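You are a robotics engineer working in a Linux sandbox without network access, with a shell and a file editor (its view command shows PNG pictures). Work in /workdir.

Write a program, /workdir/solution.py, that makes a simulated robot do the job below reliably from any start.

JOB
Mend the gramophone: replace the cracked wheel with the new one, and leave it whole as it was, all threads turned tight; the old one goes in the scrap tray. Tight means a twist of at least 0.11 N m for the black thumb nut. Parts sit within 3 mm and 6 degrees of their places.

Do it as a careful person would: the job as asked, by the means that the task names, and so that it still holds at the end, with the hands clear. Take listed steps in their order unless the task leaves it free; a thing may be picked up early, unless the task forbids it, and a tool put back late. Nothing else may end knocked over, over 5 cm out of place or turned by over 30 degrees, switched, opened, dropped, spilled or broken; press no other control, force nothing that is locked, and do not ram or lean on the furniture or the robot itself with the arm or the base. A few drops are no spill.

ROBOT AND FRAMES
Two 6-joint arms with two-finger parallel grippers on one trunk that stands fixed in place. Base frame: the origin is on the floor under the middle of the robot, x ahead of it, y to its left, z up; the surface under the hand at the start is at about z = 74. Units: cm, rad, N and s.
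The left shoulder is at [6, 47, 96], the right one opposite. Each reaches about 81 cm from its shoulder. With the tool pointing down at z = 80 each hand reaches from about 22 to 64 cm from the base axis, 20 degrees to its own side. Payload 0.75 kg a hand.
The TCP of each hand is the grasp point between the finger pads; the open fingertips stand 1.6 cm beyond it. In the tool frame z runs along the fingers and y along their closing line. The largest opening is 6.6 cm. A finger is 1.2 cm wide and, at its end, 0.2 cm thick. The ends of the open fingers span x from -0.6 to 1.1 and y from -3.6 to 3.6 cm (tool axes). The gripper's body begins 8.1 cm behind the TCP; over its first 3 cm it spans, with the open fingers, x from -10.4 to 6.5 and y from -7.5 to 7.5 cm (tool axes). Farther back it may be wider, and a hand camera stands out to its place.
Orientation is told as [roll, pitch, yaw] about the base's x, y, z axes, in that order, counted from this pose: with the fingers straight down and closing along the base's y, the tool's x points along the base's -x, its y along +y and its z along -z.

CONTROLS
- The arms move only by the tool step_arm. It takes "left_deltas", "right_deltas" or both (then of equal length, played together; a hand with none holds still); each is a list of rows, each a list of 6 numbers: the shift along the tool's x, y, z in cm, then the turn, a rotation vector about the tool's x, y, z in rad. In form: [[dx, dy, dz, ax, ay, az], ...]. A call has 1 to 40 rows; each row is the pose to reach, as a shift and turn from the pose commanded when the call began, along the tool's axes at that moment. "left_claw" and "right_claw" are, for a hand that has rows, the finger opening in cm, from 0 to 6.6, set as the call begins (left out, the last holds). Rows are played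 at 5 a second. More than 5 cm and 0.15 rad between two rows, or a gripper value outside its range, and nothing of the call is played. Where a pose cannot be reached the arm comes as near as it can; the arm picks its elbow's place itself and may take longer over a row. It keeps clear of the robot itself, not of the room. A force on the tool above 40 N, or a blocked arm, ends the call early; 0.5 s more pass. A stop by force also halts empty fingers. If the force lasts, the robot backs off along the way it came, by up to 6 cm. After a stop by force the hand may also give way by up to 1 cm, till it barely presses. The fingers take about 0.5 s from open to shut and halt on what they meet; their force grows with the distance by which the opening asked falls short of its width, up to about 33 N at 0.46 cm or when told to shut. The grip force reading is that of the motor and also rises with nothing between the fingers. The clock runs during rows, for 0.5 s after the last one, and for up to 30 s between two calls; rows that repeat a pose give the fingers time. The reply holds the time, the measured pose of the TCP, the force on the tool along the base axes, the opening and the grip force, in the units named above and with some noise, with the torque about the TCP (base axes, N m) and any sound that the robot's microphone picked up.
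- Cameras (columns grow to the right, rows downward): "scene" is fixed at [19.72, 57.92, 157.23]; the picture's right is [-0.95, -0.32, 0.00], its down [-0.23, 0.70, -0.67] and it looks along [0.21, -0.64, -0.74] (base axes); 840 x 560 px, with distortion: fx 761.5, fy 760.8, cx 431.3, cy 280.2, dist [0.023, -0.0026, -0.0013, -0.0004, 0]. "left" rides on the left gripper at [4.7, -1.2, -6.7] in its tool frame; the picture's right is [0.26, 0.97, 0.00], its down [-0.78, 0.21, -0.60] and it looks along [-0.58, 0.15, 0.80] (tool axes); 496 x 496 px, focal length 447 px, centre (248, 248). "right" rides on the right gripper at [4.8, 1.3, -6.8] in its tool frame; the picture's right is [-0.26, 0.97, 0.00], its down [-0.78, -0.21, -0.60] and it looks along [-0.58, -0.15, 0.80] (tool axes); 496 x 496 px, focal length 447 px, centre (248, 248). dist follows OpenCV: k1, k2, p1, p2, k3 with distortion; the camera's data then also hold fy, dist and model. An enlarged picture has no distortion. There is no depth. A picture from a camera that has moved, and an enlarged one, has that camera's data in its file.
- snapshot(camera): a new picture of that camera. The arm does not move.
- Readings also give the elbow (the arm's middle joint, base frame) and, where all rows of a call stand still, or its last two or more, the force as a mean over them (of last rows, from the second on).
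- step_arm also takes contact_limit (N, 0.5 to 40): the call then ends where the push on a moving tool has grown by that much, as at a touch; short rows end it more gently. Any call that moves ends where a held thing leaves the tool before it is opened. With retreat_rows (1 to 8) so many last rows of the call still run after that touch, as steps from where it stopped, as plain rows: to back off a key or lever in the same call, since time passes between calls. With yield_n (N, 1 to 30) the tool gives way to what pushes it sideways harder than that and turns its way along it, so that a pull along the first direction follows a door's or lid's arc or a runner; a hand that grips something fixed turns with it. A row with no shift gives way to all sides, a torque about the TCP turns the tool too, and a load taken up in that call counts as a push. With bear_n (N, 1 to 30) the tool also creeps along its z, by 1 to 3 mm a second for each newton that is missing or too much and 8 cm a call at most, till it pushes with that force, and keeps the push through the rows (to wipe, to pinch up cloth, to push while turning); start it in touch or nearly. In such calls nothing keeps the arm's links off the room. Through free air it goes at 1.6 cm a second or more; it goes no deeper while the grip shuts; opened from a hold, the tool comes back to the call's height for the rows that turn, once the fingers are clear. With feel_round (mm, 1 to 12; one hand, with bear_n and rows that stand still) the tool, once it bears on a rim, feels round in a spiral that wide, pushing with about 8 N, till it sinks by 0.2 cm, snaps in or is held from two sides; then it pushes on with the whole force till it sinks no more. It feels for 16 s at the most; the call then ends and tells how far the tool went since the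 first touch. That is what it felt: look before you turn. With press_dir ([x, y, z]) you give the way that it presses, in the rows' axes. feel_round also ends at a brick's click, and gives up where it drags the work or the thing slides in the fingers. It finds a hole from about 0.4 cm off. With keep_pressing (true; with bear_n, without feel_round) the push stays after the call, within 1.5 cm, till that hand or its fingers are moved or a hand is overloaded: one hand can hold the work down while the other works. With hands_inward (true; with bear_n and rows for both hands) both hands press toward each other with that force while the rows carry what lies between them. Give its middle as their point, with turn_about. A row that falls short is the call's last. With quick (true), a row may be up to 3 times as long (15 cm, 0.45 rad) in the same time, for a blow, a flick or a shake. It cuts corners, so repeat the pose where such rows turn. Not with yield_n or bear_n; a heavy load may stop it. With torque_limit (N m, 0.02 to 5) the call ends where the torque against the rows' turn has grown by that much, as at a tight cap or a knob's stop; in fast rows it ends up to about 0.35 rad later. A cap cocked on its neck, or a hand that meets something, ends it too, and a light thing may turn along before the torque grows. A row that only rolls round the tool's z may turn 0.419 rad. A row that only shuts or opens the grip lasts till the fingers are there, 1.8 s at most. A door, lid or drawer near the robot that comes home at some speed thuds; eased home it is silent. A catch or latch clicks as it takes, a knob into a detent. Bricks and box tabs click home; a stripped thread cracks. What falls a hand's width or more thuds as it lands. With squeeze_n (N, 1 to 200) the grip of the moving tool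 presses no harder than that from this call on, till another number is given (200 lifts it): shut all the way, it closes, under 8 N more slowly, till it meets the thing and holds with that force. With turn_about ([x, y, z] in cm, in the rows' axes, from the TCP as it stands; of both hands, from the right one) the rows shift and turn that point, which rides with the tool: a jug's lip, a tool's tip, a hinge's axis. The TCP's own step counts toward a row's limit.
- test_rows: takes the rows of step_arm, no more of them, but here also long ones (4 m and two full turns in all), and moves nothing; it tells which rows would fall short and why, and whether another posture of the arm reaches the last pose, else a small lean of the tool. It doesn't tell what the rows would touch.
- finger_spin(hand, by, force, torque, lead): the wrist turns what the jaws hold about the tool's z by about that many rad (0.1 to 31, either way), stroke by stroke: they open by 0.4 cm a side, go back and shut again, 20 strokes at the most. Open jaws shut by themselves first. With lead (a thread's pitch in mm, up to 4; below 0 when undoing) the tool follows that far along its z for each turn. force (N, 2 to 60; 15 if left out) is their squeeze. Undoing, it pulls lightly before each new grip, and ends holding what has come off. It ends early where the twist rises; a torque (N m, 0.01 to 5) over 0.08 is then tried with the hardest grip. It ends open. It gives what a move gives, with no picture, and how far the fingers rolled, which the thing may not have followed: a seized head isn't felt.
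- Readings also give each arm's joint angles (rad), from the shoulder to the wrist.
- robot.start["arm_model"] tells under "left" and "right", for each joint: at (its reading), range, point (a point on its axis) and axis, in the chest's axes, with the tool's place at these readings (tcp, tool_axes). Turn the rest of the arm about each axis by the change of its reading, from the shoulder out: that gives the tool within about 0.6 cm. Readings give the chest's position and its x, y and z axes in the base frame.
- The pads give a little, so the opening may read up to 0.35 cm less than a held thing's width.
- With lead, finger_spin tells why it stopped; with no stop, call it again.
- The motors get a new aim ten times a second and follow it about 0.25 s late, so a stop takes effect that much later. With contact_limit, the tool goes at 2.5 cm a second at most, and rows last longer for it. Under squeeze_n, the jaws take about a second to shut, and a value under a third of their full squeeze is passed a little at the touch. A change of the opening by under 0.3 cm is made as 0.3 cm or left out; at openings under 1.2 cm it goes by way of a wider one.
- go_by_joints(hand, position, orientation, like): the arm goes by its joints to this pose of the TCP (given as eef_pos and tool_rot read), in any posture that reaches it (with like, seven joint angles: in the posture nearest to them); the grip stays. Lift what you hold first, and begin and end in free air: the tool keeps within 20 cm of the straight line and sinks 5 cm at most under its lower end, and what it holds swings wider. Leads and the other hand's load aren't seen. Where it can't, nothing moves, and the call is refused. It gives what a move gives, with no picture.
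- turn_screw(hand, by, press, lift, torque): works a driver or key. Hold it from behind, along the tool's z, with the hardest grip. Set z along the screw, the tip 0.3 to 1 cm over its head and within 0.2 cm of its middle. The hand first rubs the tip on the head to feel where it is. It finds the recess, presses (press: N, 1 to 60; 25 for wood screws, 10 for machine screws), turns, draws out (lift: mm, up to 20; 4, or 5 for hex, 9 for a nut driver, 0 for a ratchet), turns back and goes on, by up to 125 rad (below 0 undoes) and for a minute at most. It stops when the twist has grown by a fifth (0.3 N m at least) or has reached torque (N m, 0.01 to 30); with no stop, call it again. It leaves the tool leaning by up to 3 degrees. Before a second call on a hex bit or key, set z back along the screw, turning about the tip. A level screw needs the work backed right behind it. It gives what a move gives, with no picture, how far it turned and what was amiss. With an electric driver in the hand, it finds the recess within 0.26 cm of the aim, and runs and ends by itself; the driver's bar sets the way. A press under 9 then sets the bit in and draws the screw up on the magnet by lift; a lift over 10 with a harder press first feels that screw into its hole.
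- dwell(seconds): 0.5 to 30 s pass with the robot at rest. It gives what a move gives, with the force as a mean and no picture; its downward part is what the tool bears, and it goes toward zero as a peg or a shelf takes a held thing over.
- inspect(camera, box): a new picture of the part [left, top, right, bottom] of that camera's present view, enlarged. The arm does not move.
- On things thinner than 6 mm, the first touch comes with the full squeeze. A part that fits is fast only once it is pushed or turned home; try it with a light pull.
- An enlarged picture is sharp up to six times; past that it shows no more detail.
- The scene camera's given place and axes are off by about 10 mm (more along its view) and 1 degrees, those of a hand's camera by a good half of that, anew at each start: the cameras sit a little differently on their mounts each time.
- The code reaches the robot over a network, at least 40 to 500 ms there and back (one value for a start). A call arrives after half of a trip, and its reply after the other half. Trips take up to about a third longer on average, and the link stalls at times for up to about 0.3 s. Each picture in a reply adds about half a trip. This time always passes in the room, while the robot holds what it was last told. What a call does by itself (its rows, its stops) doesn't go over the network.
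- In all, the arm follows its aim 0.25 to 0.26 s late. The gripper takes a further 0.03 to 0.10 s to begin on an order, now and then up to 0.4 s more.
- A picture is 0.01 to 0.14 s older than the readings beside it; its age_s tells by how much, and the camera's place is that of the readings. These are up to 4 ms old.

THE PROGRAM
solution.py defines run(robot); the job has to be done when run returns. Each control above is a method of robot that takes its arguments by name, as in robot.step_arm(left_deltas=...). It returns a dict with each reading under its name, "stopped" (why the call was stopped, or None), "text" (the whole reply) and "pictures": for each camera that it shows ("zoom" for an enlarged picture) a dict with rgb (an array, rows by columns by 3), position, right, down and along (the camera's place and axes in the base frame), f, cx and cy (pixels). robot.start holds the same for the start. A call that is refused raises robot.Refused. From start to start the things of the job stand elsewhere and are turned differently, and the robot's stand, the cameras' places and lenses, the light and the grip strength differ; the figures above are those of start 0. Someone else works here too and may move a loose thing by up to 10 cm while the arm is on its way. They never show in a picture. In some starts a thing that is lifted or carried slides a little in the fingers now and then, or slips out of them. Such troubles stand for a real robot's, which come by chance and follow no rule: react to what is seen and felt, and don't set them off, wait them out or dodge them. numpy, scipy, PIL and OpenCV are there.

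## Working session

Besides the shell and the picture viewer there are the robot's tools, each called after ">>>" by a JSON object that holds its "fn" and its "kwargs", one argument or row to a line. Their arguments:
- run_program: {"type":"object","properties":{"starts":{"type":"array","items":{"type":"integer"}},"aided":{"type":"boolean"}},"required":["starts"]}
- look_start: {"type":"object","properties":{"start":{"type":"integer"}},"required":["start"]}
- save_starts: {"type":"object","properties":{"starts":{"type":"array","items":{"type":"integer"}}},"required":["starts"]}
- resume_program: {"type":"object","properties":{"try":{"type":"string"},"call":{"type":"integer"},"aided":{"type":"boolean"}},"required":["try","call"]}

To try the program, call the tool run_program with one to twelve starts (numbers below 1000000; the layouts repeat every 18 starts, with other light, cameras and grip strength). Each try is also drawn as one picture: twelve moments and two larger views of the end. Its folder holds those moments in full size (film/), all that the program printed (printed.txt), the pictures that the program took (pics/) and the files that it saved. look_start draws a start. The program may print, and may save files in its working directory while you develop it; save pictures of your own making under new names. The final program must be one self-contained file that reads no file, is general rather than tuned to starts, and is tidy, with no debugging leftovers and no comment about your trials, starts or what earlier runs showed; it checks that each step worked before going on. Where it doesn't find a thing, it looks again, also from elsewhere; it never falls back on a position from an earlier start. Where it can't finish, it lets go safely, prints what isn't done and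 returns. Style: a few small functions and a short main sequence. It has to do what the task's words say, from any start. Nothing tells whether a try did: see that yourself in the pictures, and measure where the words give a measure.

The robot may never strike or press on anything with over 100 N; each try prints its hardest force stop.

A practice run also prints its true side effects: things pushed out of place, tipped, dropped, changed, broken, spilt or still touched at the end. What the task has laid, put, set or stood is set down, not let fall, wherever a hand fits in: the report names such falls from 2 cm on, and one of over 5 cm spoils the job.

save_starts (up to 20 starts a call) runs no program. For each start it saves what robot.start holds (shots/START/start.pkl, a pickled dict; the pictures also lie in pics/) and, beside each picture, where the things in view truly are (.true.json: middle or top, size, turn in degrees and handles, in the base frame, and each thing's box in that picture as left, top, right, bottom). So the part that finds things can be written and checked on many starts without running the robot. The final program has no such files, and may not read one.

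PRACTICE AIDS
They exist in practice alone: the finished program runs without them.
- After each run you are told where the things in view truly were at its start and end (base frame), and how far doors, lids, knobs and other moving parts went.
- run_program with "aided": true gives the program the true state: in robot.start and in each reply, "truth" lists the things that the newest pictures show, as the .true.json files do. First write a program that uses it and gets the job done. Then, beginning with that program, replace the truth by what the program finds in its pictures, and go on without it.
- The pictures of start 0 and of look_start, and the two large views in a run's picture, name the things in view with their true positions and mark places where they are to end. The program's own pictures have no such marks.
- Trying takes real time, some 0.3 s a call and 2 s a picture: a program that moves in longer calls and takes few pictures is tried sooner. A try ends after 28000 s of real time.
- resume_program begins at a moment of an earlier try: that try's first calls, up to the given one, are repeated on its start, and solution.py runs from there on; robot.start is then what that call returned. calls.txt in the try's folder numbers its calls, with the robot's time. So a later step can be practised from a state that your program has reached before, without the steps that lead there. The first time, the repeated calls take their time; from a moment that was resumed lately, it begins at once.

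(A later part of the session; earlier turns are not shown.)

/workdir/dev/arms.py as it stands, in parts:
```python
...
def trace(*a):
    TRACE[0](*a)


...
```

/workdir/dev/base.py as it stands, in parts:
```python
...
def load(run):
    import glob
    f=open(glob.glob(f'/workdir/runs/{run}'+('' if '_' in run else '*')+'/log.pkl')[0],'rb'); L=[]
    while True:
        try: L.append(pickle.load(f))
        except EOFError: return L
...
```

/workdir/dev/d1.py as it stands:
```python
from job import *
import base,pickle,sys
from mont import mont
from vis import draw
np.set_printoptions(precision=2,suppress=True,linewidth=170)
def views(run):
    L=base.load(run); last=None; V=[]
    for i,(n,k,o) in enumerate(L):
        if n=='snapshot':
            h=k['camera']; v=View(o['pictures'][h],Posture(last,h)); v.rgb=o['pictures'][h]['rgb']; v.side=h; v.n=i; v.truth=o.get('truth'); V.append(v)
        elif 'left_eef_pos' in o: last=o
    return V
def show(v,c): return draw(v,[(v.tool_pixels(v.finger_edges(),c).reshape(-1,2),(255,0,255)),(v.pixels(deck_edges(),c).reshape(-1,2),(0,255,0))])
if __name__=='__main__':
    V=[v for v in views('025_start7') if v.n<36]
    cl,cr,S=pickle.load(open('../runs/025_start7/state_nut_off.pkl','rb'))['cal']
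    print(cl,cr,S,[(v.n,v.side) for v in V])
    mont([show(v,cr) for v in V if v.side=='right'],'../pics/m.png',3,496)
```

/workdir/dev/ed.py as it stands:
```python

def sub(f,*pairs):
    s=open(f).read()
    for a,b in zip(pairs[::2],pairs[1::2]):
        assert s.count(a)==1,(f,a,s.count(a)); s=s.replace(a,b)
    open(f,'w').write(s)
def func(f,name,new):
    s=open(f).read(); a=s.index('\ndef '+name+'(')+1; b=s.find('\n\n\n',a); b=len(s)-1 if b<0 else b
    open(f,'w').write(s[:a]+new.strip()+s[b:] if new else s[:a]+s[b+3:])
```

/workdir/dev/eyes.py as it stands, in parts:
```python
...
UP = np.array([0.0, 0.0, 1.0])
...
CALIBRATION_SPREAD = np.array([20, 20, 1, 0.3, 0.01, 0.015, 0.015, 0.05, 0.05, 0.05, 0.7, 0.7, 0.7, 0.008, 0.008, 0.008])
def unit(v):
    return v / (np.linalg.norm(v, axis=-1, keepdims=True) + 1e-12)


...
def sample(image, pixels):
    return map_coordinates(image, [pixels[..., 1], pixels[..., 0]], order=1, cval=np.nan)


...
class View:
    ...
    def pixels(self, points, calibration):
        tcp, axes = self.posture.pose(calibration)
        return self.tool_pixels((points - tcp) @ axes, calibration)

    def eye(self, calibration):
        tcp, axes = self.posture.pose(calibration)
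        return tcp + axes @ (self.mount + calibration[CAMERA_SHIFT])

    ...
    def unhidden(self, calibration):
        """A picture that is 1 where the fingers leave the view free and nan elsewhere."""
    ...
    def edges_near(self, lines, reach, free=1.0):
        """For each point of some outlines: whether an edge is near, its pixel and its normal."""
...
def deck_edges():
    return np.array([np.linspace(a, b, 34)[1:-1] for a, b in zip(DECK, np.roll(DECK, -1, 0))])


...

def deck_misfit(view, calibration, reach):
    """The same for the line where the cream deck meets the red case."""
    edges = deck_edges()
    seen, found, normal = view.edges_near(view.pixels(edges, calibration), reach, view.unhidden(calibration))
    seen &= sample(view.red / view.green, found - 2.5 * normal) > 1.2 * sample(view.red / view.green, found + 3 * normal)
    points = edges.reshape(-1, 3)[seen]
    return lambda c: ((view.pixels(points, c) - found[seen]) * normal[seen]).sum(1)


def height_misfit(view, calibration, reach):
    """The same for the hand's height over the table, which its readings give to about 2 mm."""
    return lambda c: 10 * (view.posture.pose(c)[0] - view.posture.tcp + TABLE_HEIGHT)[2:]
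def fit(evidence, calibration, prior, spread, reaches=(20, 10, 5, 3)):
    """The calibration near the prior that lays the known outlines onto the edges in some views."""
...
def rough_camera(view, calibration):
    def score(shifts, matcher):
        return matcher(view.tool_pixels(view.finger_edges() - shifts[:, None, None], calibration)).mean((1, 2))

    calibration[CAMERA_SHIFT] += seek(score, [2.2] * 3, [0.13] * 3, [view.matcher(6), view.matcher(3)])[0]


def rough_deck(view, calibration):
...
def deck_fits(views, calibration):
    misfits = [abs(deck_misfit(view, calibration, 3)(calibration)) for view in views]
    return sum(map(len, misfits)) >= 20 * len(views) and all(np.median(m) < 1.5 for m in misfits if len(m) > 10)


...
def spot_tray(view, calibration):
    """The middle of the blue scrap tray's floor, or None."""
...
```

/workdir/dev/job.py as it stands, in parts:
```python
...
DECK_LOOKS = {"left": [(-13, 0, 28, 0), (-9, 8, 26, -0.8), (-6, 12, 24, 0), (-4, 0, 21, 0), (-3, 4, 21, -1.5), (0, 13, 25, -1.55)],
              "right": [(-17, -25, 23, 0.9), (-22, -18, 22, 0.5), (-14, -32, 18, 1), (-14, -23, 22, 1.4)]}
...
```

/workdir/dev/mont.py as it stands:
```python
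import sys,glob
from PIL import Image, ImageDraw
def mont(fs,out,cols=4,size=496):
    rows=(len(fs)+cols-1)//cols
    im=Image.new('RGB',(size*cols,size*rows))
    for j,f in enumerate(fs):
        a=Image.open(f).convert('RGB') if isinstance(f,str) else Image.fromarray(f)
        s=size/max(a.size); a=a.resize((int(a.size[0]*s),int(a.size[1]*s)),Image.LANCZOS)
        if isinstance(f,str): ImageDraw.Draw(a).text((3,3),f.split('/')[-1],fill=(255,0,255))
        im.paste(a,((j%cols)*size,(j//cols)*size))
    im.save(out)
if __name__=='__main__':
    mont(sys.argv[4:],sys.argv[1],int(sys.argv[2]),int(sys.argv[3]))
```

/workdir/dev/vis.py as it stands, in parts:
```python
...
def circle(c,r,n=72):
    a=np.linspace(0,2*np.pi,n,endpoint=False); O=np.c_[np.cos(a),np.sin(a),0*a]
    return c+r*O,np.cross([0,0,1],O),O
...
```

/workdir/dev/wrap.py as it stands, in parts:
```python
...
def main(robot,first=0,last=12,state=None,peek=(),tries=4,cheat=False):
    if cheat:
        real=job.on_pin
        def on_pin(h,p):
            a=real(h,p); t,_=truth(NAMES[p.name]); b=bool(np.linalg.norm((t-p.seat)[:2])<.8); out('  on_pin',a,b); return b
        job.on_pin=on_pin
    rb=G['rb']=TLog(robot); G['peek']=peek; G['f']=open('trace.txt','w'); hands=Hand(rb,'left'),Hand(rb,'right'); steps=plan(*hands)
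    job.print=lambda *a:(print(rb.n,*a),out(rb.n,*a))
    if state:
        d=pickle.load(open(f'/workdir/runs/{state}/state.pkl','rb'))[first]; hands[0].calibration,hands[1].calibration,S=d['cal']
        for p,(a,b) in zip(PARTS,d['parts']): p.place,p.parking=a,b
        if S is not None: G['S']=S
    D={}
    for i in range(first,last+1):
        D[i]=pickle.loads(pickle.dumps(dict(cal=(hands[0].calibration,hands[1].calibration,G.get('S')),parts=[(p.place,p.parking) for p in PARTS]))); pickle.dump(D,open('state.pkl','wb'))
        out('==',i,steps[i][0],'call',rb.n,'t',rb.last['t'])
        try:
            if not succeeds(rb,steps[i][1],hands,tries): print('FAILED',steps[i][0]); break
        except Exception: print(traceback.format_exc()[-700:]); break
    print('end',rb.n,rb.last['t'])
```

View /workdir/pics/m.png

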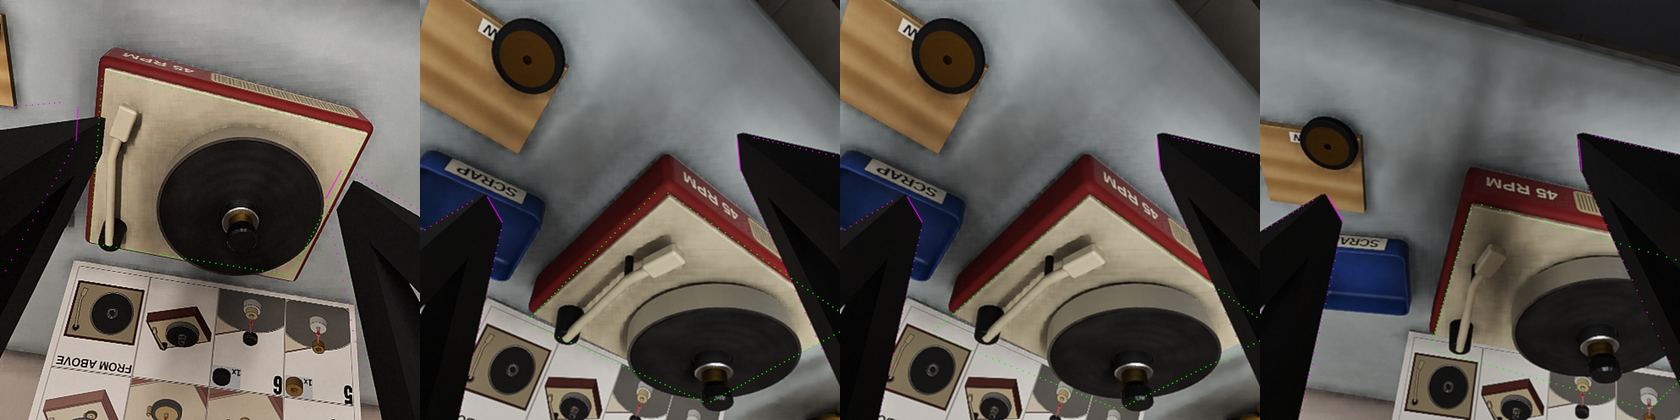

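```bash
cd /workdir/dev; cat > e1.py <<'E'
from d1 import *
run=sys.argv[1]
L=base.load(run); V=views(run)
for v in V:
    if v.side=='right':
        o=L[v.n-1][2]
        t=[x for x in (v.truth or []) if 'portable' in x['name']]
        print(v.n,o['t'],o['right_eef_pos'],o['right_tool_rot'],o['right_joint angles'],o['right_elbow'],t[0]['centre'] if t else None,t[0].get('turn') if t else None)
E
python e1.py 028_start31; sed -n 30,45p ../runs/028_start31/calls.txt | cut -c1-150; cat ../runs/028_start31/printed.txt
```

```text
32 42.9 [28.6, -16.9, 91.22] [-0.009, 0.01, 0.0] [0.923, 0.173, 0.0, 1.859, 0.005, 1.124, 0.92] [12.69, -38.19, 124.49] [43.5, 18.0, 80.4] None
35 45.5 [28.77, -16.84, 91.21] [-0.005, 0.003, 0.001] [0.923, 0.173, 0.0, 1.859, 0.002, 1.117, 0.92] [12.69, -38.19, 124.49] [43.5, 18.0, 80.4] None
38 49.5 [26.35, -4.87, 96.82] [-0.009, 0.007, 0.883] [1.124, 0.405, 0.0, 1.314, -0.007, 1.431, 0.241] [13.5, -31.4, 121.2] [43.5, 18.0, 80.4] None
41 52.8 [19.66, 1.92, 99.17] [-0.054, 0.028, 0.419] [1.304, 0.607, 0.0, 0.901, -0.012, 1.693, 0.881] [11.8, -25.8, 117.18] [43.5, 18.0, 80.4] None
75 101.0 [28.92, -16.6, 91.17] [-0.014, 0.0, -0.007] [0.929, 0.185, 0.0, 1.843, -0.009, 1.126, 0.939] [12.81, -37.91, 124.38] [43.5, 18.0, 80.4] None
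78 103.5 [28.99, -16.46, 91.2] [-0.007, -0.005, -0.007] [0.929, 0.185, 0.0, 1.843, -0.009, 1.117, 0.939] [12.81, -37.91, 124.38] [43.5, 18.0, 80.4] None
81 107.6 [26.23, -5.14, 96.88] [-0.005, 0.002, 0.885] [1.122, 0.391, 0.0, 1.335, -0.003, 1.419, 0.237] [13.31, -31.7, 121.5] [43.5, 18.0, 80.4] None
84 110.9 [19.39, 2.14, 99.43] [-0.05, 0.028, 0.421] [1.309, 0.614, 0.0, 0.88, -0.01, 1.705, 0.887] [11.69, -25.59, 117.09] [43.5, 18.0, 80.4] None
87 114.7 [26.81, -14.04, 92.32] [0.011, -0.087, 0.927] [1.005, 0.138, 0.0, 1.869, 0.005, 1.047, 0.075] [11.39, -38.5, 124.9] [43.5, 18.0, 80.4] None
90 117.9 [27.0, -5.39, 95.28] [-0.061, -0.052, 1.358] [1.124, 0.358, 0.0, 1.443, -0.051, 1.278, -0.22] [12.9, -32.5, 122.0] [43.5, 18.0, 80.4] None
124 167.2 [29.39, -16.54, 91.29] [-0.009, 0.0, -0.005] [0.918, 0.19, 0.0, 1.831, -0.005, 1.127, 0.927] [13.01, -37.81, 124.29] [43.5, 18.0, 80.4] None
127 169.8 [29.4, -16.45, 91.28] [-0.007, -0.005, -0.007] [0.922, 0.19, 0.0, 1.831, -0.009, 1.122, 0.93] [13.01, -37.81, 124.29] [43.5, 18.0, 80.4] None
130 173.8 [26.18, -5.06, 96.77] [-0.005, 0.0, 0.885] [1.126, 0.391, 0.0, 1.339, -0.005, 1.414, 0.239] [13.31, -31.7, 121.5] [43.5, 18.0, 80.4] None
133 177.4 [19.77, 2.05, 99.22] [-0.058, 0.024, 0.409] [1.304, 0.62, 0.0, 0.878, -0.017, 1.705, 0.892] [11.9, -25.51, 116.99] [43.5, 18.0, 80.4] None
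30 41.9 s step_arm
31 42.9 s dwell
32 43.0 s snapshot
33 44.4 s step_arm
34 45.5 s dwell
35 45.5 s snapshot
36 48.5 s step_arm
37 49.5 s dwell
38 49.6 s snapshot
39 51.7 s step_arm
40 52.8 s dwell
41 52.9 s snapshot
42 54.3 s step_arm
43 56.8 s step_arm
44 58.8 s step_arm
45 62.2 s step_arm
41 Trouble: the gramophone is not to be made out
90 Trouble: the gramophone is not to be made out
133 Trouble: the gramophone is not to be made out
FAILED find the gramophone
end 135 181.4
```

```bash
cd /workdir/dev; cat > e2.py <<'E'
from d1 import *
def showm(v,c,reach=3,k=2):
    im=cv2.resize(v.rgb,None,fx=k,fy=k,interpolation=cv2.INTER_CUBIC).copy(); im=(255*(im/255.)**.7).astype(np.uint8)
    edges=deck_edges(); px=v.pixels(edges,c)
    seen,found,normal=v.edges_near(px,reach,v.unhidden(c))
    seen&=sample(v.red/v.green,found-2.5*normal)>1.2*sample(v.red/v.green,found+3*normal)
    for p in px.reshape(-1,2):
        if abs(p).max()<2000: cv2.circle(im,tuple(int(x) for x in (p+.5)*k),1,(0,255,0),-1)
    for p in found[seen]: cv2.circle(im,tuple(int(x) for x in (p+.5)*k),3,(0,80,255),1)
    return im
if __name__=='__main__':
  run=sys.argv[1]; V=views(run); ims=[]
  rough=np.r_[43.43,19.64,74,np.radians(-.43),np.zeros(12)]
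  R=[v for v in V if v.side=='right'][int(sys.argv[2]):]; c=rough.copy()
  ev=[(finger_misfit,R[0]),(finger_misfit,R[1]),(height_misfit,R[0])]
  rough_camera(R[0],c); c=fit(ev,c,rough,CALIBRATION_SPREAD)
  v=R[2]; rough_deck(v,c); ims.append(showm(v,c,20))
  ev.append((deck_misfit,v))
  for r in (20,10,5,3):
    c=fit(ev,c,rough,CALIBRATION_SPREAD,(r,)); print(c[:3],np.degrees(c[3:10]),c[10:13])
  ims.append(showm(v,c))
  mont(ims,'../pics/m.png',2,900)
E
python e2.py 028_start31 0
```

```text
[42.23 17.45 74.25] [-6.46  0.01  0.31  0.21  2.5   1.03 -0.21] [0.66 0.74 0.18]
[42.34 17.15 74.55] [-6.37  0.01  0.51  0.31  1.91  0.79 -0.21] [0.66 0.74 0.19]
[43.3  18.59 75.83] [-5.34  0.01  0.9   0.44  0.89 -3.14 -0.14] [0.67 0.73 0.19]
[43.53 19.36 76.18] [-5.31  0.01  0.98  0.44  1.1  -4.63 -0.13] [0.67 0.72 0.19]
```

View /workdir/pics/m.png

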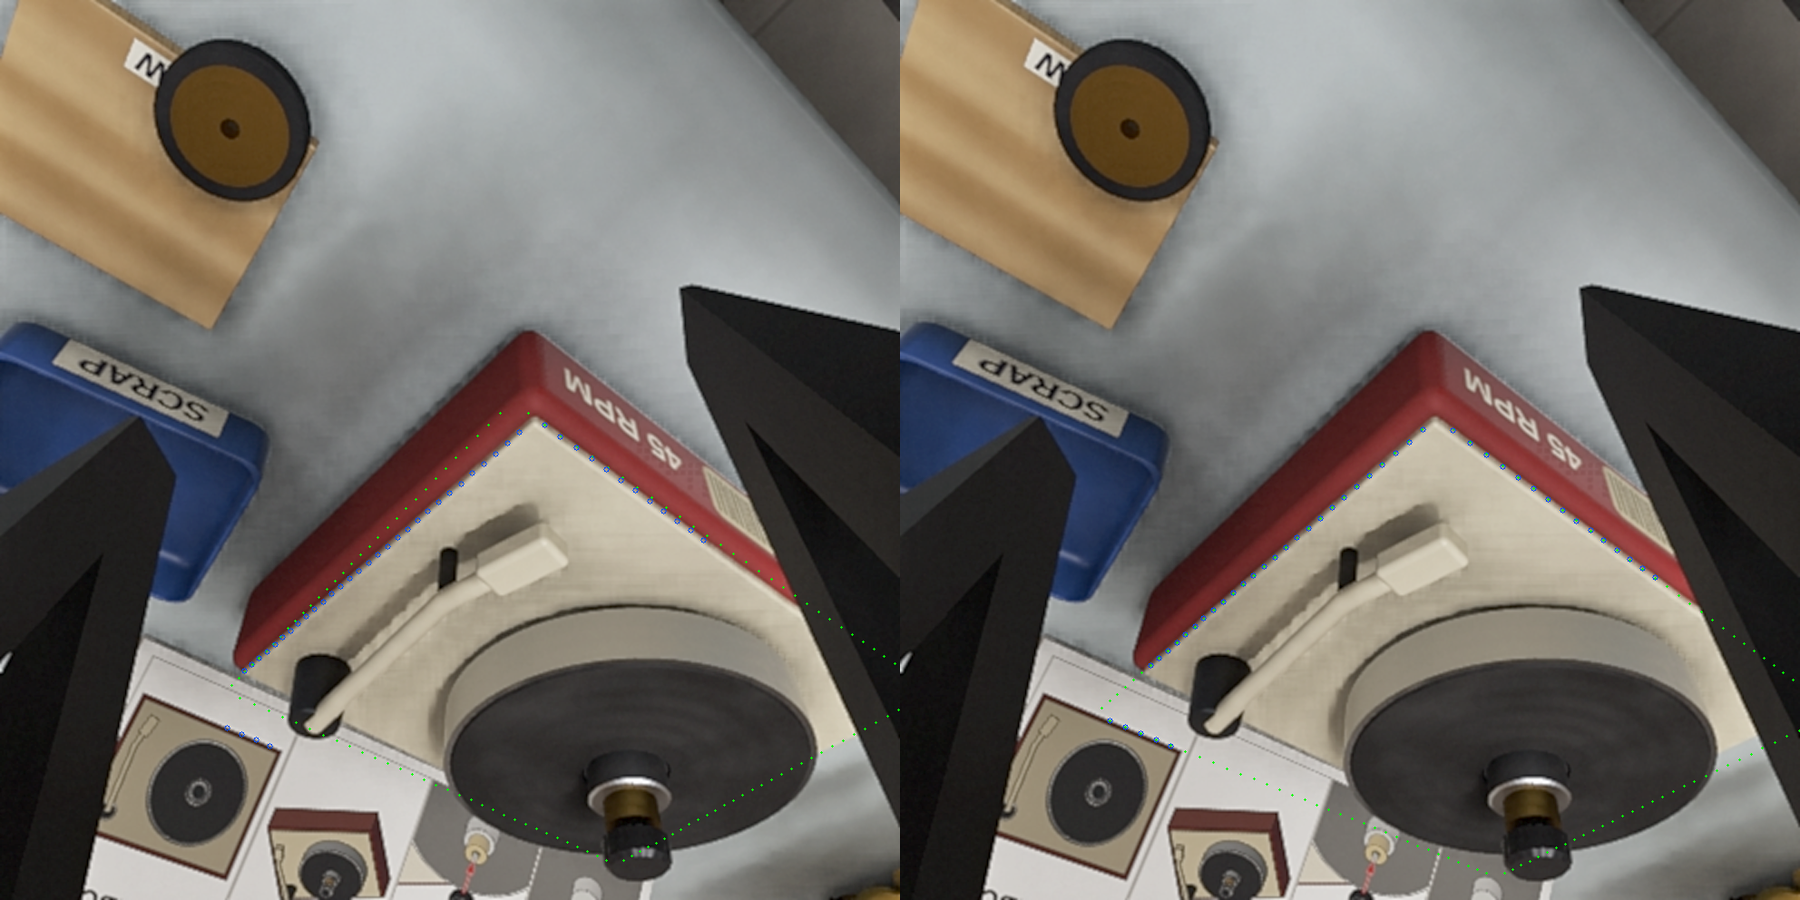

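```bash
cd /workdir/dev; cat > e3.py <<'E'
from d1 import *
import glob,os
rows=[]
for d in sorted(glob.glob('../runs/02[678]_*')):
    run=os.path.basename(d)
    D=pickle.load(open(d+'/state.pkl','rb'))
    if 1 not in D or 0 not in D: continue
    cal=dict(zip(('left','right'),D[1]['cal'])); V=views(run)[:15]
    for v in V:
        if v.posture.width<6 or v is V[0]: continue
        c=cal[v.side]; edges=deck_edges(); px=v.pixels(edges,c)
        free=v.unhidden(c)
        seen,found,normal=v.edges_near(px,3,free)
        seen&=sample(v.red/v.green,found-2.5*normal)>1.2*sample(v.red/v.green,found+3*normal)
        vis=~np.isnan(sample(free,px.reshape(-1,2)))
        out=np.cross(unit(np.gradient(edges,axis=1)),UP); rays=edges-v.eye(c)
        s=((rays*out).sum(-1)/-rays[...,2]).ravel()
        res=((px.reshape(-1,2)-found)*normal).sum(1)
        rows.append(np.c_[s,seen,res,np.repeat(range(4),32),np.full(128,v.side=='right')][vis])
A=np.vstack(rows)
for lo in np.arange(-1,2.2,.15):
    m=(A[:,0]>=lo)&(A[:,0]<lo+.15)
    if m.sum(): print(round(lo,2),m.sum(),A[m,1].mean().round(2),np.median(A[m&(A[:,1]>0),2]).round(2) if A[m,1].any() else '', A[m,4].mean().round(2))
E
python e3.py
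```

```text
-1.0 64 1.0 -0.11 1.0
-0.85 175 0.98 0.17 1.0
-0.7 275 0.99 -0.03 1.0
-0.55 540 0.97 0.0 1.0
-0.4 933 0.99 0.2 0.46
-0.25 648 0.98 -0.02 0.49
-0.1 654 0.98 0.01 0.1
0.05 8 0.62 -0.14 0.0
0.2 301 0.92 -0.08 0.0
0.35 744 0.97 0.01 0.0
0.5 283 0.91 0.34 0.0
0.65 190 0.31 -0.46 0.0
0.8 904 0.0 0.62 0.0
0.95 489 0.0  0.0
1.1 451 0.0 0.52 0.5
1.25 717 0.0 0.66 0.6
1.4 190 0.02 2.74 1.0
1.55 790 0.0 3.0 1.0
1.7 168 0.0  1.0
```

```bash
cd /workdir/dev; python - <<'E'
from ed import *
func('eyes.py','deck_misfit','''
def deck_misfit(view, calibration, reach):
    """The same for the line where the cream deck meets the red case, as far as the deck does not hide it."""
    edges, redness = deck_edges(), view.red / view.green
    seen, found, normal = view.edges_near(view.pixels(edges, calibration), reach, view.unhidden(calibration))
    seen &= sample(redness, found - 2.5 * normal) > 1.2 * sample(redness, found + 3 * normal)
    outward = np.cross(unit(np.gradient(edges, axis=1)), UP) + 0.7 * UP
    seen &= ((view.eye(calibration) - edges) * outward).sum(2).ravel() > 0
    points = edges.reshape(-1, 3)[seen]
    return lambda c: ((view.pixels(points, c) - found[seen]) * normal[seen]).sum(1)
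''')
E
cat > e4.py <<'E'
from d1 import *
import glob,os
def replay(V,h,rough):
  R=[v for v in V if v.side==h]; c=rough.copy()
  ev=[(finger_misfit,R[0]),(finger_misfit,R[1]),(height_misfit,R[0])]
  rough_camera(R[0],c); c=fit(ev,c,rough,CALIBRATION_SPREAD); ok=[]
  for v in R[2:2+len(DECK_LOOKS[h])]:
    if v.posture.width<6: break
    if len(ev)==3: rough_deck(v,c)
    ev.append((deck_misfit,v)); c=fit(ev,c,rough,CALIBRATION_SPREAD); ok.append(int(deck_fits([v for _,v in ev[3:]],c)))
  r=[deck_misfit(v,c,3)(c) for _,v in ev[3:]]
  t=[x for v in V for x in (v.truth or []) if 'portable' in x['name']]
  S=np.r_[t[0]['centre'][:2],74]+[0,2.5,0] if t else 0
  print(' ',h,c[:3]-S,np.degrees(c[3:10]).round(1),ok,[len(x) for x in r],[round(np.median(abs(x)),1) for x in r])
  return c
def one(run,skip=0):
  V=[v for v in views(run) if v.n>skip][:15]; print(run)
  rough=np.r_[47,15,74,np.zeros(13)]; rough_deck(V[0],rough)
  c=replay(V[1:],'left',rough); rough[[0,1,3]]=c[[0,1,3]]; replay(V[1:],'right',rough)
if __name__=='__main__':
  np.set_printoptions(legacy='1.25')
  for s in (0,42,91): one('028_start31',s)
  for d in sorted(glob.glob('../runs/028_*')): one(os.path.basename(d))
E
time python e4.py
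```

```text
028_start31
  left [-0.07 -0.86  0.54] [-0.4  0.  -0.4 -0.8 -2.4  0.2  1.2] [1, 1, 1, 1, 1, 1] [57, 46, 29, 29, 22, 73] [0.1, 0.4, 0.1, 0.3, 0.1, 0.2]
  right [ 1.67 -0.24 -0.3 ] [-0.9  0.   0.5  0.1 -2.6 -2.4 -2.4] [1, 1] [49, 47] [0.2, 0.1]
028_start31
  left [-0.11 -0.79  0.45] [-0.5  0.  -0.4 -0.6 -2.3  0.1  1.5] [1, 1, 1, 1, 1, 1] [57, 48, 29, 29, 22, 71] [0.1, 0.3, 0.1, 0.3, 0.1, 0.2]
  right [ 1.83 -0.8   0.19] [-1.5  0.   0.2  0.1 -2.8 -2.  -1.8] [1, 1, 1, 1] [49, 47, 41, 48] [0.1, 0.1, 0.1, 0.1]
028_start31
  left [-0.06 -0.83  0.28] [-0.5 -0.  -0.1 -0.6 -2.3 -0.   1.3] [1, 1, 1, 1, 1, 1] [58, 47, 29, 28, 22, 72] [0.1, 0.2, 0.1, 0.3, 0.1, 0.2]
  right [ 1.37  0.06 -0.25] [-0.2  0.   0.3  0.2 -2.4 -2.5 -3.6] [1, 1] [49, 46] [0.1, 0.1]
028_start2
  left [0.49 0.58 0.37] [ 1.   0.  -0.  -0.7  2.3  0.6 -2.8] [1, 1, 1, 1, 1, 1] [51, 43, 26, 26, 7, 74] [0.2, 0.2, 0.1, 0.3, 0.3, 0.2]
  right [ 2.37 -0.89  0.16] [-1.6 -0.  -0.1  0.3 -3.2 -3.2  3.9] [1, 1, 1, 1] [48, 51, 40, 47] [0.1, 0.1, 0.1, 0.1]
028_start25
  left [ 0.49 -1.42  0.34] [-0.6 -0.  -0.4 -0.4 -3.8 -2.3 -0.3] [1, 1, 1, 1, 1, 1] [51, 41, 26, 29, 6, 71] [0.2, 0.2, 0.1, 0.4, 0.1, 0.2]
  right [ 0.85 -0.03  0.1 ] [-0.2  0.  -0.  -0.1 -0.6 -1.9  1.2] [1, 1, 1, 1] [51, 52, 42, 47] [0.1, 0.1, 0.2, 0.1]
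028_start31
  left [-0.07 -0.86  0.54] [-0.4  0.  -0.4 -0.8 -2.4  0.2  1.2] [1, 1, 1, 1, 1, 1] [57, 46, 29, 29, 22, 73] [0.1, 0.4, 0.1, 0.3, 0.1, 0.2]
  right [ 1.67 -0.24 -0.3 ] [-0.9  0.   0.5  0.1 -2.6 -2.4 -2.4] [1, 1] [49, 47] [0.2, 0.1]
028_start36
  left [-0.7  -0.63  0.36] [-0.4  0.  -0.1 -0.6 -1.3  2.1 -1.3] [1, 1, 1, 1, 1, 1] [57, 37, 27, 29, 22, 86] [0.2, 0.2, 0.4, 0.3, 0.4, 0.2]
  right [-1.25  1.21 -0.01] [ 1.3 -0.  -0.1  0.2  3.7 -0.4 -2.4] [1, 1, 1, 1] [59, 52, 42, 43] [0.1, 0.1, 0.1, 0.1]
028_start41
  left [-1.5  -0.85 -0.09] [-0.7  0.1 -0.2  0.5 -2.5  2.1 -0.1] [1, 1, 1, 1, 1, 1] [60, 48, 28, 30, 9, 73] [0.1, 0.1, 0.2, 0.2, 0.1, 0.1]
  right [ 0.03 -0.47  0.41] [-1.  -0.  -0.1 -0.2 -1.8  2.2  0.2] [1, 1, 1, 1] [54, 50, 43, 47] [0.1, 0.1, 0.2, 0.2]
028_start44
  left [ 0.73 -0.    0.18] [ 0.5 -0.  -0.6  0.5  0.5 -2.7  2.1] [1, 1, 1, 1, 1, 1] [61, 45, 28, 23, 16, 77] [0.2, 0.3, 0.2, 0.4, 0.4, 0.2]
  right [ 0.94 -0.62  0.37] [-1.   0.  -0.5  0.5 -1.4 -1.3 -0.9] [1, 1, 1, 1] [54, 53, 40, 43] [0.2, 0.1, 0.1, 0.2]
028_start45
  left [-0.3  -0.48  0.24] [-0.1  0.  -0.4  0.1 -1.2 -0.1 -3.4] [1, 1, 1, 1, 1, 1] [63, 34, 27, 24, 24, 72] [0.1, 0.3, 0.2, 0.3, 0.3, 0.2]
  right [-0.58  0.59  0.05] [ 0.3 -0.   0.6 -0.8  0.2  1.9  2.6] [1, 1, 1, 1] [46, 50, 36, 47] [0.1, 0.1, 0.1, 0.1]
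028_start50
  left [ 0.08 -1.08  0.81] [-0.7  0.  -0.8 -0.6 -3.1 -1.1 -3.5] [1, 1, 1, 1, 1, 1] [59, 42, 27, 28, 13, 81] [0.2, 0.2, 0.1, 0.8, 0.2, 0.2]
  right [-0.72 -0.08 -0.12] [-0.1 -0.   0.2  0.4 -0.2  1.9 -1.7] [1, 1, 1, 1] [52, 49, 41, 48] [0.2, 0.1, 0.2, 0.1]
real	0m30.958s
user	0m30.154s
sys	0m0.:00s
```

```bash
cd /workdir/runs; grep -n -B14 -A14 "Trouble" 028_start25/trace.txt | cut -c1-190; echo; grep -n -B6 -A10 "Trouble" 028_start44/trace.txt | cut -c1-190
```

```text
56-246 deck [-0.01  0.02 -0.   -0.  ] [53.5 15.5 74. ]
57-246 find new wheel [-3.72  3.7   5.84] err [11.48 16.8   5.84] 0 0 0.0
58-250 find new wheel [-15.51 -13.16   0.01] err [-0.31 -0.06  0.01] 0 0 0.89
59-253 find new wheel [-15.45 -13.15  -0.01] err [-0.25 -0.05 -0.01] 0 0 0.88
60-257 take new wheel est [0.   0.12 0.  ] F[ 0.8 -1.   1.9] Tz0.01 w4.92  
61-263 over new wheel est [ 0.06 -0.11  2.15] true [ 0.2  -0.14  2.  ] 1 F[ 0.8 -0.4  0.3] Tz-0.02 w4.9  
62-265 probe new wheel est [ 0.15 -0.18  1.92] -0.07 F[ 0.3 -1.2  3.4] Tz0.01 w4.9  
63-266 probe new wheel est [-0.    0.16  1.81] 0.04 F[-1.5  1.2  1.2] Tz0.01 w4.9  
64-267 probe new wheel est [-0.04  0.02  1.29] 0.56 F[-1.6  1.1  8.7] Tz0.02 w4.9  
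65-268 probe new wheel est [-0.04  0.01  1.27] 0.57 F[-6.1  2.9  5.1] Tz0.0 w4.9  
66-269 probe new wheel est [-0.04  0.01  1.27] 0.58 F[-1.9  0.5  6. ] Tz0.1 w4.9  
67-270 probe new wheel est [-0.05  0.01  1.25] 0.6 F[-2.5  1.6  5.2] Tz-0.03 w4.9  
68-271 probe new wheel est [-0.03  0.05  1.17] 0.68 F[-0.8  0.2  8.8] Tz-0.03 w4.88  
69-272 probe new wheel est [-0.2   0.09  1.13] 0.72 F[-6.   3.2  2.9] Tz-0.03 w4.88  
70:272 Trouble: the new wheel does not go onto its pin
71-278 down new wheel est [ 0.11 -0.05 -0.13] F[-2.8  2.7  9.1] Tz0.08 w4.88  
72-287 deck [-0.74  0.15 -0.    0.03] [52.9 15.7 74. ]
73-287 find new wheel [-3.72  3.7   5.84] err [10.58 17.2   5.84] 0 0 0.0
74-291 find new wheel [-14.85 -13.08   0.05] err [-0.55  0.42  0.05] 0 0 0.89
75-294 find new wheel [-14.78 -13.05  -0.02] err [-0.48  0.45 -0.02] 0 0 0.87
76-298 take new wheel est [ 0.   -0.06  0.  ] F[-3.5  5.2  1.8] Tz0.02 w4.9  
77-306 over new wheel est [ 0.07 -0.02  2.17] true [ 0.   -0.34  2.  ] 1 F[ 2.9 -1.6  0.4] Tz0.0 w4.9  
78-308 probe new wheel est [-0.14  0.15  0.9 ] 0.95 F[-1.6  0.6 -1.5] Tz0.0 w4.9  
79-309 probe new wheel est [-0.08  0.13  0.14] 1.71 F[ 2.3 -1.3  1. ] Tz0.01 w4.9  
80-315 deck [-0.01  0.   -0.   -0.  ] [52.9 15.7 74. ]
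81-315 find new wheel [-3.73  4.02  6.6 ] err [0.37 0.32 0.3 ] 0 0 0.69
82-== 9 fit the cap call 315 t 670.2
83-318 deck [-0.01  0.01 -0.    0.  ] [52.9 15.7 74. ]
84-318 find cap [-3.72  3.7   6.84] err [nan nan nan] 0 -1 0.0

87-== 10 fit the platter call 301 t 560.4
88-304 deck [ 0.04  0.02 -0.   -0.  ] [48.5 15.5 74. ]
89-304 find platter [ 0.3  -0.08  7.1 ] err [ -1.5  -22.38   7.1 ] 0 0 0.09
90-307 find platter [ 2.09 22.25 -0.08] err [ 0.29 -0.05 -0.08] 0 0 0.72
91-310 find platter [ 2.09 22.24 -0.11] err [ 0.29 -0.06 -0.11] 0 0 0.73
92-315 take platter est [ 0.  0. -0.] F[-2.3 -0.1  0.9] Tz0.04 w0.0  
93:315 Trouble: the fingers missed the platter
94-324 deck [-0.02 -0.01 -0.   -0.  ] [48.5 15.5 74. ]
95-324 find platter [ 0.18 -0.05  7.1 ] err [ -6.22 -25.25   7.1 ] 0 0 0.1
96-327 find platter [ 6.8  25.16 -0.07] err [ 0.4  -0.04 -0.07] 0 0 0.87
97-330 find platter [ 6.79 25.17 -0.17] err [ 0.39 -0.03 -0.17] 0 0 0.73
98-336 take platter est [0.   0.05 0.  ] F[-5.3  0.7  0.9] Tz0.03 w3.55  
99:337 Trouble: the platter slipped out of the fingers
100-345 deck [-0.03  0.03 -0.   -0.  ] [48.5 15.5 74. ]
101-345 find platter [0.12 0.05 7.1 ] err [ -6.28 -25.05   7.1 ] 0 0 0.1
102-348 find platter [ 6.78 25.04 -0.08] err [ 0.38 -0.06 -0.08] 0 0 0.69
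103-351 find platter [ 6.81 25.06 -0.11] err [ 0.41 -0.04 -0.11] 0 0 0.72
104-356 take platter est [ 0.   -0.01  0.  ] F[ 1.9  0.  -1.3] Tz0.03 w3.55  
105-364 over platter est [-0.19  0.08  4.42] true [-0.4  0.   4.5] 1 F[-0.5 -0.2 -4.1] Tz0.02 w3.55  
106-366 probe platter est [ 0.11 -0.05  3.83] 0.27 F[ 2.2 -1.5 -2.7] Tz0.03 w3.55  
107-367 probe platter est [ 0.07 -0.01  3.04] 1.06 F[ 2.7 -1.9 -2.1] Tz0.01 w3.55  
108-368 probe platter est [0.17 0.07 2.13] 1.97 F[ 1.5 -0.6 -2.3] Tz-0.06 w3.55  
109-369 probe platter est [0.15 0.03 1.4 ] 2.7 F[ 0.   0.2 -3. ] Tz0.0 w3.55  
```

```bash
cd /workdir/runs; for d in 02[678]_*; do echo $d; grep -h "over new\|probe new" $d/trace.txt | cut -c1-150; done
```

```text
026_start10
026_start12
265 over new wheel est [0.02 0.   2.03] true [0. 0. 2.] 1 F[ 3.5 -3.6 -0.9] Tz-0.03 w4.87  
267 probe new wheel est [-0.06  0.1   1.19] true [-0.1  0.1  1.2] 1 0.66 F[ 2.7 -1.7 -2.3] Tz0.04 w4.87  
027_start10
255 over new wheel est [0.09 0.03 2.09] true [ 0.3 -0.2  2. ] 0 F[ 0.2  0.1 -1.1] Tz-0.1 w4.92  
257 probe new wheel est [ 0.09 -0.21  1.9 ] -0.05 F[-0.3  1.   3.8] Tz0.02 w4.92  
258 probe new wheel est [-0.07  0.24  1.79] 0.06 F[-4.3  4.1  0.7] Tz-0.07 w4.92  
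259 probe new wheel est [-0.07  0.18  1.24] 0.61 F[-7.6  8.   6.7] Tz0.03 w4.88  
260 probe new wheel est [-0.07  0.17  1.2 ] 0.64 F[-9.2  8.6  8.1] Tz0.06 w4.88  
261 probe new wheel est [-0.05  0.17  1.19] 0.67 F[-6.3  5.9 13.5] Tz-0.03 w4.88  
262 probe new wheel est [-0.04  0.18  1.17] 0.68 F[-9.3  9.   9.5] Tz-0.04 w4.88  
263 probe new wheel est [-0.03  0.16  1.05] 0.81 F[-8.7  8.3 12.1] Tz-0.08 w4.88  
264 probe new wheel est [0.13 0.03 0.98] 0.87 F[-8.6  9.3  8.8] Tz-0.07 w4.88  
294 over new wheel est [-0.    0.1   2.22] true [-0.  -0.1  2.1] 1 F[-3.7  3.9 -1.2] Tz-0.05 w4.88  
296 probe new wheel est [0.13 0.04 1.91] -0.06 F[-3.8  5.3  5.3] Tz-0.01 w4.88  
297 probe new wheel est [-0.28 -0.25  1.91] -0.06 F[-5.6  4.1  3.7] Tz-0.05 w4.88  
298 probe new wheel est [-0.06  0.16  1.27] 0.58 F[-0.5 -0.1  2.8] Tz-0.04 w4.88  
299 probe new wheel est [-0.08  0.18  0.24] 1.61 F[-4.3  4.  -0.8] Tz-0.01 w4.88  
027_start16
267 over new wheel est [0.04 0.02 2.17] true [0.1 0.  2. ] 0 F[ 2.8 -1.4  0.3] Tz-0.04 w4.97  
269 probe new wheel est [-0.14  0.15  0.96] 0.89 F[ 0.4 -0.1 -3.2] Tz0.04 w4.97  
270 probe new wheel est [-0.12  0.05  0.2 ] 1.65 F[-3.   1.9  0.3] Tz-0.08 w4.97  
027_start17
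257 over new wheel est [-0.01 -0.06  2.12] true [ 0.  -0.2  2. ] 1 F[ 2.  -2.  -0.4] Tz0.05 w4.94  
259 probe new wheel est [-0.07  0.16  1.33] 0.52 F[-1.1  0.4 -1.4] Tz0.04 w4.92  
260 probe new wheel est [-0.01  0.08  0.39] 1.46 F[-0.5 -0.1 -0.5] Tz0.07 w4.92  
261 probe new wheel est [0.01 0.09 0.13] 1.72 F[-3.9  1.2  2.4] Tz0.02 w4.92  
027_start2
028_start2
261 over new wheel est [-0.   -0.07  2.02] true [-0.1  -0.04  1.9 ] 1 F[-0.1 -0.2 -0.5] Tz-0.04 w4.96  
263 probe new wheel est [ 0.   -0.01  0.98] 0.87 F[-1.2  1.3 -1.5] Tz0.03 w4.96  
264 probe new wheel est [ 0.04 -0.01  0.09] 1.76 F[ 3.  -1.4  2.5] Tz0.02 w4.96  
028_start25
263 over new wheel est [ 0.06 -0.11  2.15] true [ 0.2  -0.14  2.  ] 1 F[ 0.8 -0.4  0.3] Tz-0.02 w4.9  
265 probe new wheel est [ 0.15 -0.18  1.92] -0.07 F[ 0.3 -1.2  3.4] Tz0.01 w4.9  
266 probe new wheel est [-0.    0.16  1.81] 0.04 F[-1.5  1.2  1.2] Tz0.01 w4.9  
267 probe new wheel est [-0.04  0.02  1.29] 0.56 F[-1.6  1.1  8.7] Tz0.02 w4.9  
268 probe new wheel est [-0.04  0.01  1.27] 0.57 F[-6.1  2.9  5.1] Tz0.0 w4.9  
269 probe new wheel est [-0.04  0.01  1.27] 0.58 F[-1.9  0.5  6. ] Tz0.1 w4.9  
270 probe new wheel est [-0.05  0.01  1.25] 0.6 F[-2.5  1.6  5.2] Tz-0.03 w4.9  
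271 probe new wheel est [-0.03  0.05  1.17] 0.68 F[-0.8  0.2  8.8] Tz-0.03 w4.88  
272 probe new wheel est [-0.2   0.09  1.13] 0.72 F[-6.   3.2  2.9] Tz-0.03 w4.88  
306 over new wheel est [ 0.07 -0.02  2.17] true [ 0.   -0.34  2.  ] 1 F[ 2.9 -1.6  0.4] Tz0.0 w4.9  
308 probe new wheel est [-0.14  0.15  0.9 ] 0.95 F[-1.6  0.6 -1.5] Tz0.0 w4.9  
309 probe new wheel est [-0.08  0.13  0.14] 1.71 F[ 2.3 -1.3  1. ] Tz0.01 w4.9  
028_start31
028_start36
260 over new wheel est [ 0.02 -0.04  2.05] true [0.   0.06 1.9 ] 1 F[ 1.  -1.3  0.1] Tz0.01 w4.88  
262 probe new wheel est [-0.02 -0.02  1.18] 0.67 F[ 2.7 -3.  -1.4] Tz0.05 w4.88  
263 probe new wheel est [0.02 0.01 0.25] 1.6 F[ 2.8 -1.8 -3.3] Tz0.04 w4.88  
028_start41
256 over new wheel est [-0.05 -0.01  2.12] true [ 0.   -0.04  2.  ] 1 F[-0.8  1.2 -0.7] Tz-0.02 w4.88  
258 probe new wheel est [-0.08  0.04  1.13] 0.72 F[-0.6  0.3 -0.6] Tz0.04 w4.88  
259 probe new wheel est [-0.04  0.07  0.14] 1.71 F[-0.3  1.1 -1.8] Tz0.01 w4.88  
028_start44
252 over new wheel est [ 0.03 -0.11  2.14] true [ 0.   -0.24  2.  ] 2 F[-1.1  0.9 -0.2] Tz-0.07 w4.88  
254 probe new wheel est [ 0.35 -0.27  1.95] -0.1 F[-0.4 -0.5  8.3] Tz-0.01 w4.88  
255 probe new wheel est [-0.04  0.15  1.75] 0.1 F[-0.6  0.8  0.6] Tz0.05 w4.88  
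256 probe new wheel est [-0.06  0.15  0.22] 1.63 F[ 3.4 -2.6 -1. ] Tz0.05 w4.88  
028_start45
264 over new wheel est [ 0.08 -0.07  2.21] true [0.   0.06 2.2 ] 1 F[ 3.2 -1.9 -0.3] Tz-0.02 w4.97  
266 probe new wheel est [ 0.   -0.05  1.19] 0.66 F[ 2.1 -2.8 -0.9] Tz0.01 w4.97  
267 probe new wheel est [-0.02 -0.06  0.32] 1.52 F[ 0.8  0.2 -4.1] Tz0.05 w4.97  
028_start50
253 over new wheel est [ 0.1  -0.03  2.21] true [ 0.   -0.04  2.1 ] 1 F[ 3.7 -3.5  0.3] Tz0.0 w4.86  
255 probe new wheel est [0.01 0.03 0.99] 0.86 F[ 0.8  0.3 -1.2] Tz-0.01 w4.86  
256 probe new wheel est [-0.    0.03  0.15] 1.7 F[ 0.9  0.9 -1.3] Tz-0.03 w4.86  
```

```bash
cd /workdir/runs; for d in 02[678]_*; do echo $d; grep -h " tray \|down cracked" $d/trace.txt | cut -c1-150; done; cd ../dev; cat > e5.py <<'E'
from d1 import *
import glob,os,re
ims=[]
for d in sorted(glob.glob('../runs/02[678]_*')):
    run=os.path.basename(d); ns=[int(l.split()[0]) for l in open(d+'/trace.txt') if re.match(r'\d+ tray',l)]
    if not ns: continue
    D=pickle.load(open(d+'/state.pkl','rb')); _,c,S=D[6]['cal']
    for v in views(run):
        if v.n in ns:
            t=[x for x in v.truth if 'tray' in x['name']][0]
            print(run,v.n,spot_tray(v,c),np.array(t['centre'])-S,{k:t[k] for k in t if k not in('name','centre')})
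            ims.append(v.rgb)
mont(ims,'../pics/m.png',6,300)
E
python e5.py
```

```text
026_start10
026_start12
192 down cracked wheel est [-0.02 -0.04 -0.02] true [0.   0.16 0.  ] 0 F[-1.8  4.2 10.6] Tz-0.03 w4.98  
== 6 put the cracked wheel in the scrap tray call 195 t 326.9
201 tray [ -9.72 -30.21  23.99] [  5.31 -28.91   0.4 ] F[-3.3 -3.1 -1.6] Tz0.04 w6.58  
219 down cracked wheel est [-0.05  0.12 -0.03] true [-0.11  0.01  0.  ] 0 F[-3.2 -1.8  4.3] Tz0.0 w4.93  
027_start10
183 down cracked wheel est [ 0.09  0.05 -0.04] F[-1.9  4.3  7. ] Tz-0.03 w5.0  
== 6 put the cracked wheel in the scrap tray call 185 t 322.8
191 tray [ -9.74 -30.52  24.02] [  5.49 -32.63   0.4 ] F[-1.1 -2.4 -0.3] Tz0.07 w6.59  
208 down cracked wheel est [ 0.03 -0.   -0.08] F[-2.  -1.3  7. ] Tz-0.01 w5.0  
027_start16
193 down cracked wheel est [ 0.02 -0.11  0.02] F[-2.4  4.4 10.6] Tz-0.05 w4.98  
== 6 put the cracked wheel in the scrap tray call 195 t 372.5
201 tray [ -9.95 -30.19  23.62] [  5.93 -27.09   0.4 ] F[-2.8 -2.8 -1.7] Tz0.05 w6.58  
222 down cracked wheel est [ 0.17  0.22 -0.25] F[-2.  -0.8  5.6] Tz-0.08 w4.98  
027_start17
178 down cracked wheel est [-0.01  0.19  0.09] F[-1.1  2.2  6.3] Tz-0.06 w4.98  
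== 6 put the cracked wheel in the scrap tray call 180 t 314.9
186 tray [ -9.6  -29.78  24.2 ] [  6.9  -33.67   0.4 ] F[-1.6 -1.9 -0.4] Tz-0.06 w6.6  
189 tray [ -8.39 -33.54  23.75] [  6.83 -33.59   0.4 ] F[4.6 5.5 1.1] Tz-0.03 w6.6  
212 down cracked wheel est [ 0.3   0.29 -0.08] F[-0.2  0.6  4.9] Tz-0.03 w4.98  
027_start2
028_start2
193 down cracked wheel est [ 0.15 -0.15  0.1 ] F[-2.7  3.7 16.3] Tz-0.02 w4.99  
== 6 put the cracked wheel in the scrap tray call 195 t 384.9
201 tray [ -9.97 -30.3   24.26] [  6.59 -30.74   0.4 ] F[-4.9 -5.  -2.5] Tz-0.04 w6.57  
218 down cracked wheel est [ 0.21  0.1  -0.09] F[-5.9 -4.5 10.4] Tz-0.12 w4.99  
028_start25
187 down cracked wheel est [ 0.17 -0.04 -0.14] F[-6.8  9.3  8.3] Tz-0.07 w4.99  
== 6 put the cracked wheel in the scrap tray call 189 t 380.5
195 tray [ -9.92 -30.12  24.09] [  4.88 -29.28   0.4 ] F[-2.3 -0.8 -0.4] Tz-0.03 w6.58  
214 down cracked wheel est [ 0.19  0.23 -0.01] F[-3.6 -2.4  8.4] Tz0.02 w4.99  
028_start31
028_start36
188 down cracked wheel est [-0.02 -0.05 -0.  ] F[-0.8  2.3  5.7] Tz-0.03 w4.98  
== 6 put the cracked wheel in the scrap tray call 190 t 337.0
196 tray [-10.01 -30.29  24.13] [  7.09 -27.21   0.4 ] F[-3.3 -2.9 -1.6] Tz0.01 w6.6  
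199 tray [ -8.37 -27.22  23.73] [  6.94 -27.17   0.4 ] F[-0.5 -1.9 -1.8] Tz0.06 w6.6  
217 down cracked wheel est [0.04 0.1  0.08] F[-3.  -2.   5.6] Tz-0.11 w4.98  
028_start41
186 down cracked wheel est [-0.01 -0.    0.06] F[-3.6  6.4  7.4] Tz0.0 w4.99  
== 6 put the cracked wheel in the scrap tray call 188 t 339.5
194 tray [ -9.75 -30.25  23.74] [  3.89 -29.34   0.4 ] F[-0.8 -0.5  0.7] Tz0.03 w6.59  
213 down cracked wheel est [ 0.2  -0.15 -0.14] F[-2.4 -2.   6.4] Tz-0.01 w4.99  
028_start44
184 down cracked wheel est [0.12 0.16 0.  ] F[0.7 1.9 7.5] Tz0.02 w5.0  
== 6 put the cracked wheel in the scrap tray call 186 t 349.7
192 tray [ -9.71 -30.18  24.09] [  7.97 -31.07   0.4 ] F[-1.9 -1.5 -0.5] Tz0.03 w6.59  
209 down cracked wheel est [-0.07 -0.14 -0.02] F[-2.6 -2.3  5.1] Tz-0.03 w5.0  
028_start45
184 down cracked wheel est [-0.06  0.05  0.14] F[-1.9  3.1  5.3] Tz-0.06 w4.97  
== 6 put the cracked wheel in the scrap tray call 186 t 373.6
192 tray [-12.46 -35.02  23.57] [  7.71 -29.79   0.4 ] F[-3.  -2.6 -1.2] Tz0.02 w6.59  
209 down cracked wheel est [ 0.08  0.39 -0.04] F[-5.9 -1.6  9.6] Tz-0.06 w4.97  
028_start50
182 down cracked wheel est [ 0.13  0.21 -0.07] F[ 0.5 -1.2  8.2] Tz0.02 w4.94  
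== 6 put the cracked wheel in the scrap tray call 184 t 321.2
190 tray [ -9.74 -30.14  23.79] [  5.93 -26.7    0.4 ] F[-1.6 -1.3 -1.6] Tz0.06 w6.58  
193 tray [ -9.57 -26.7   24.01] [  5.56 -25.02   0.4 ] F[-3.2 -3.1 -1.8] Tz0.06 w6.58  
213 down cracked wheel est [ 0.13  0.25 -0.45] F[0.4 0.3 1.6] Tz0.0 w4.94  Traceback (most recent call last):
  File "/workdir/dev/e5.py", line 11, in <module>
    print(run,v.n,spot_tray(v,c),np.array(t['centre'])-S,{k:t[k] for k in t if k not in('name','centre')})
                                          ~^^^^^^^^^^
KeyError: 'centre'
```

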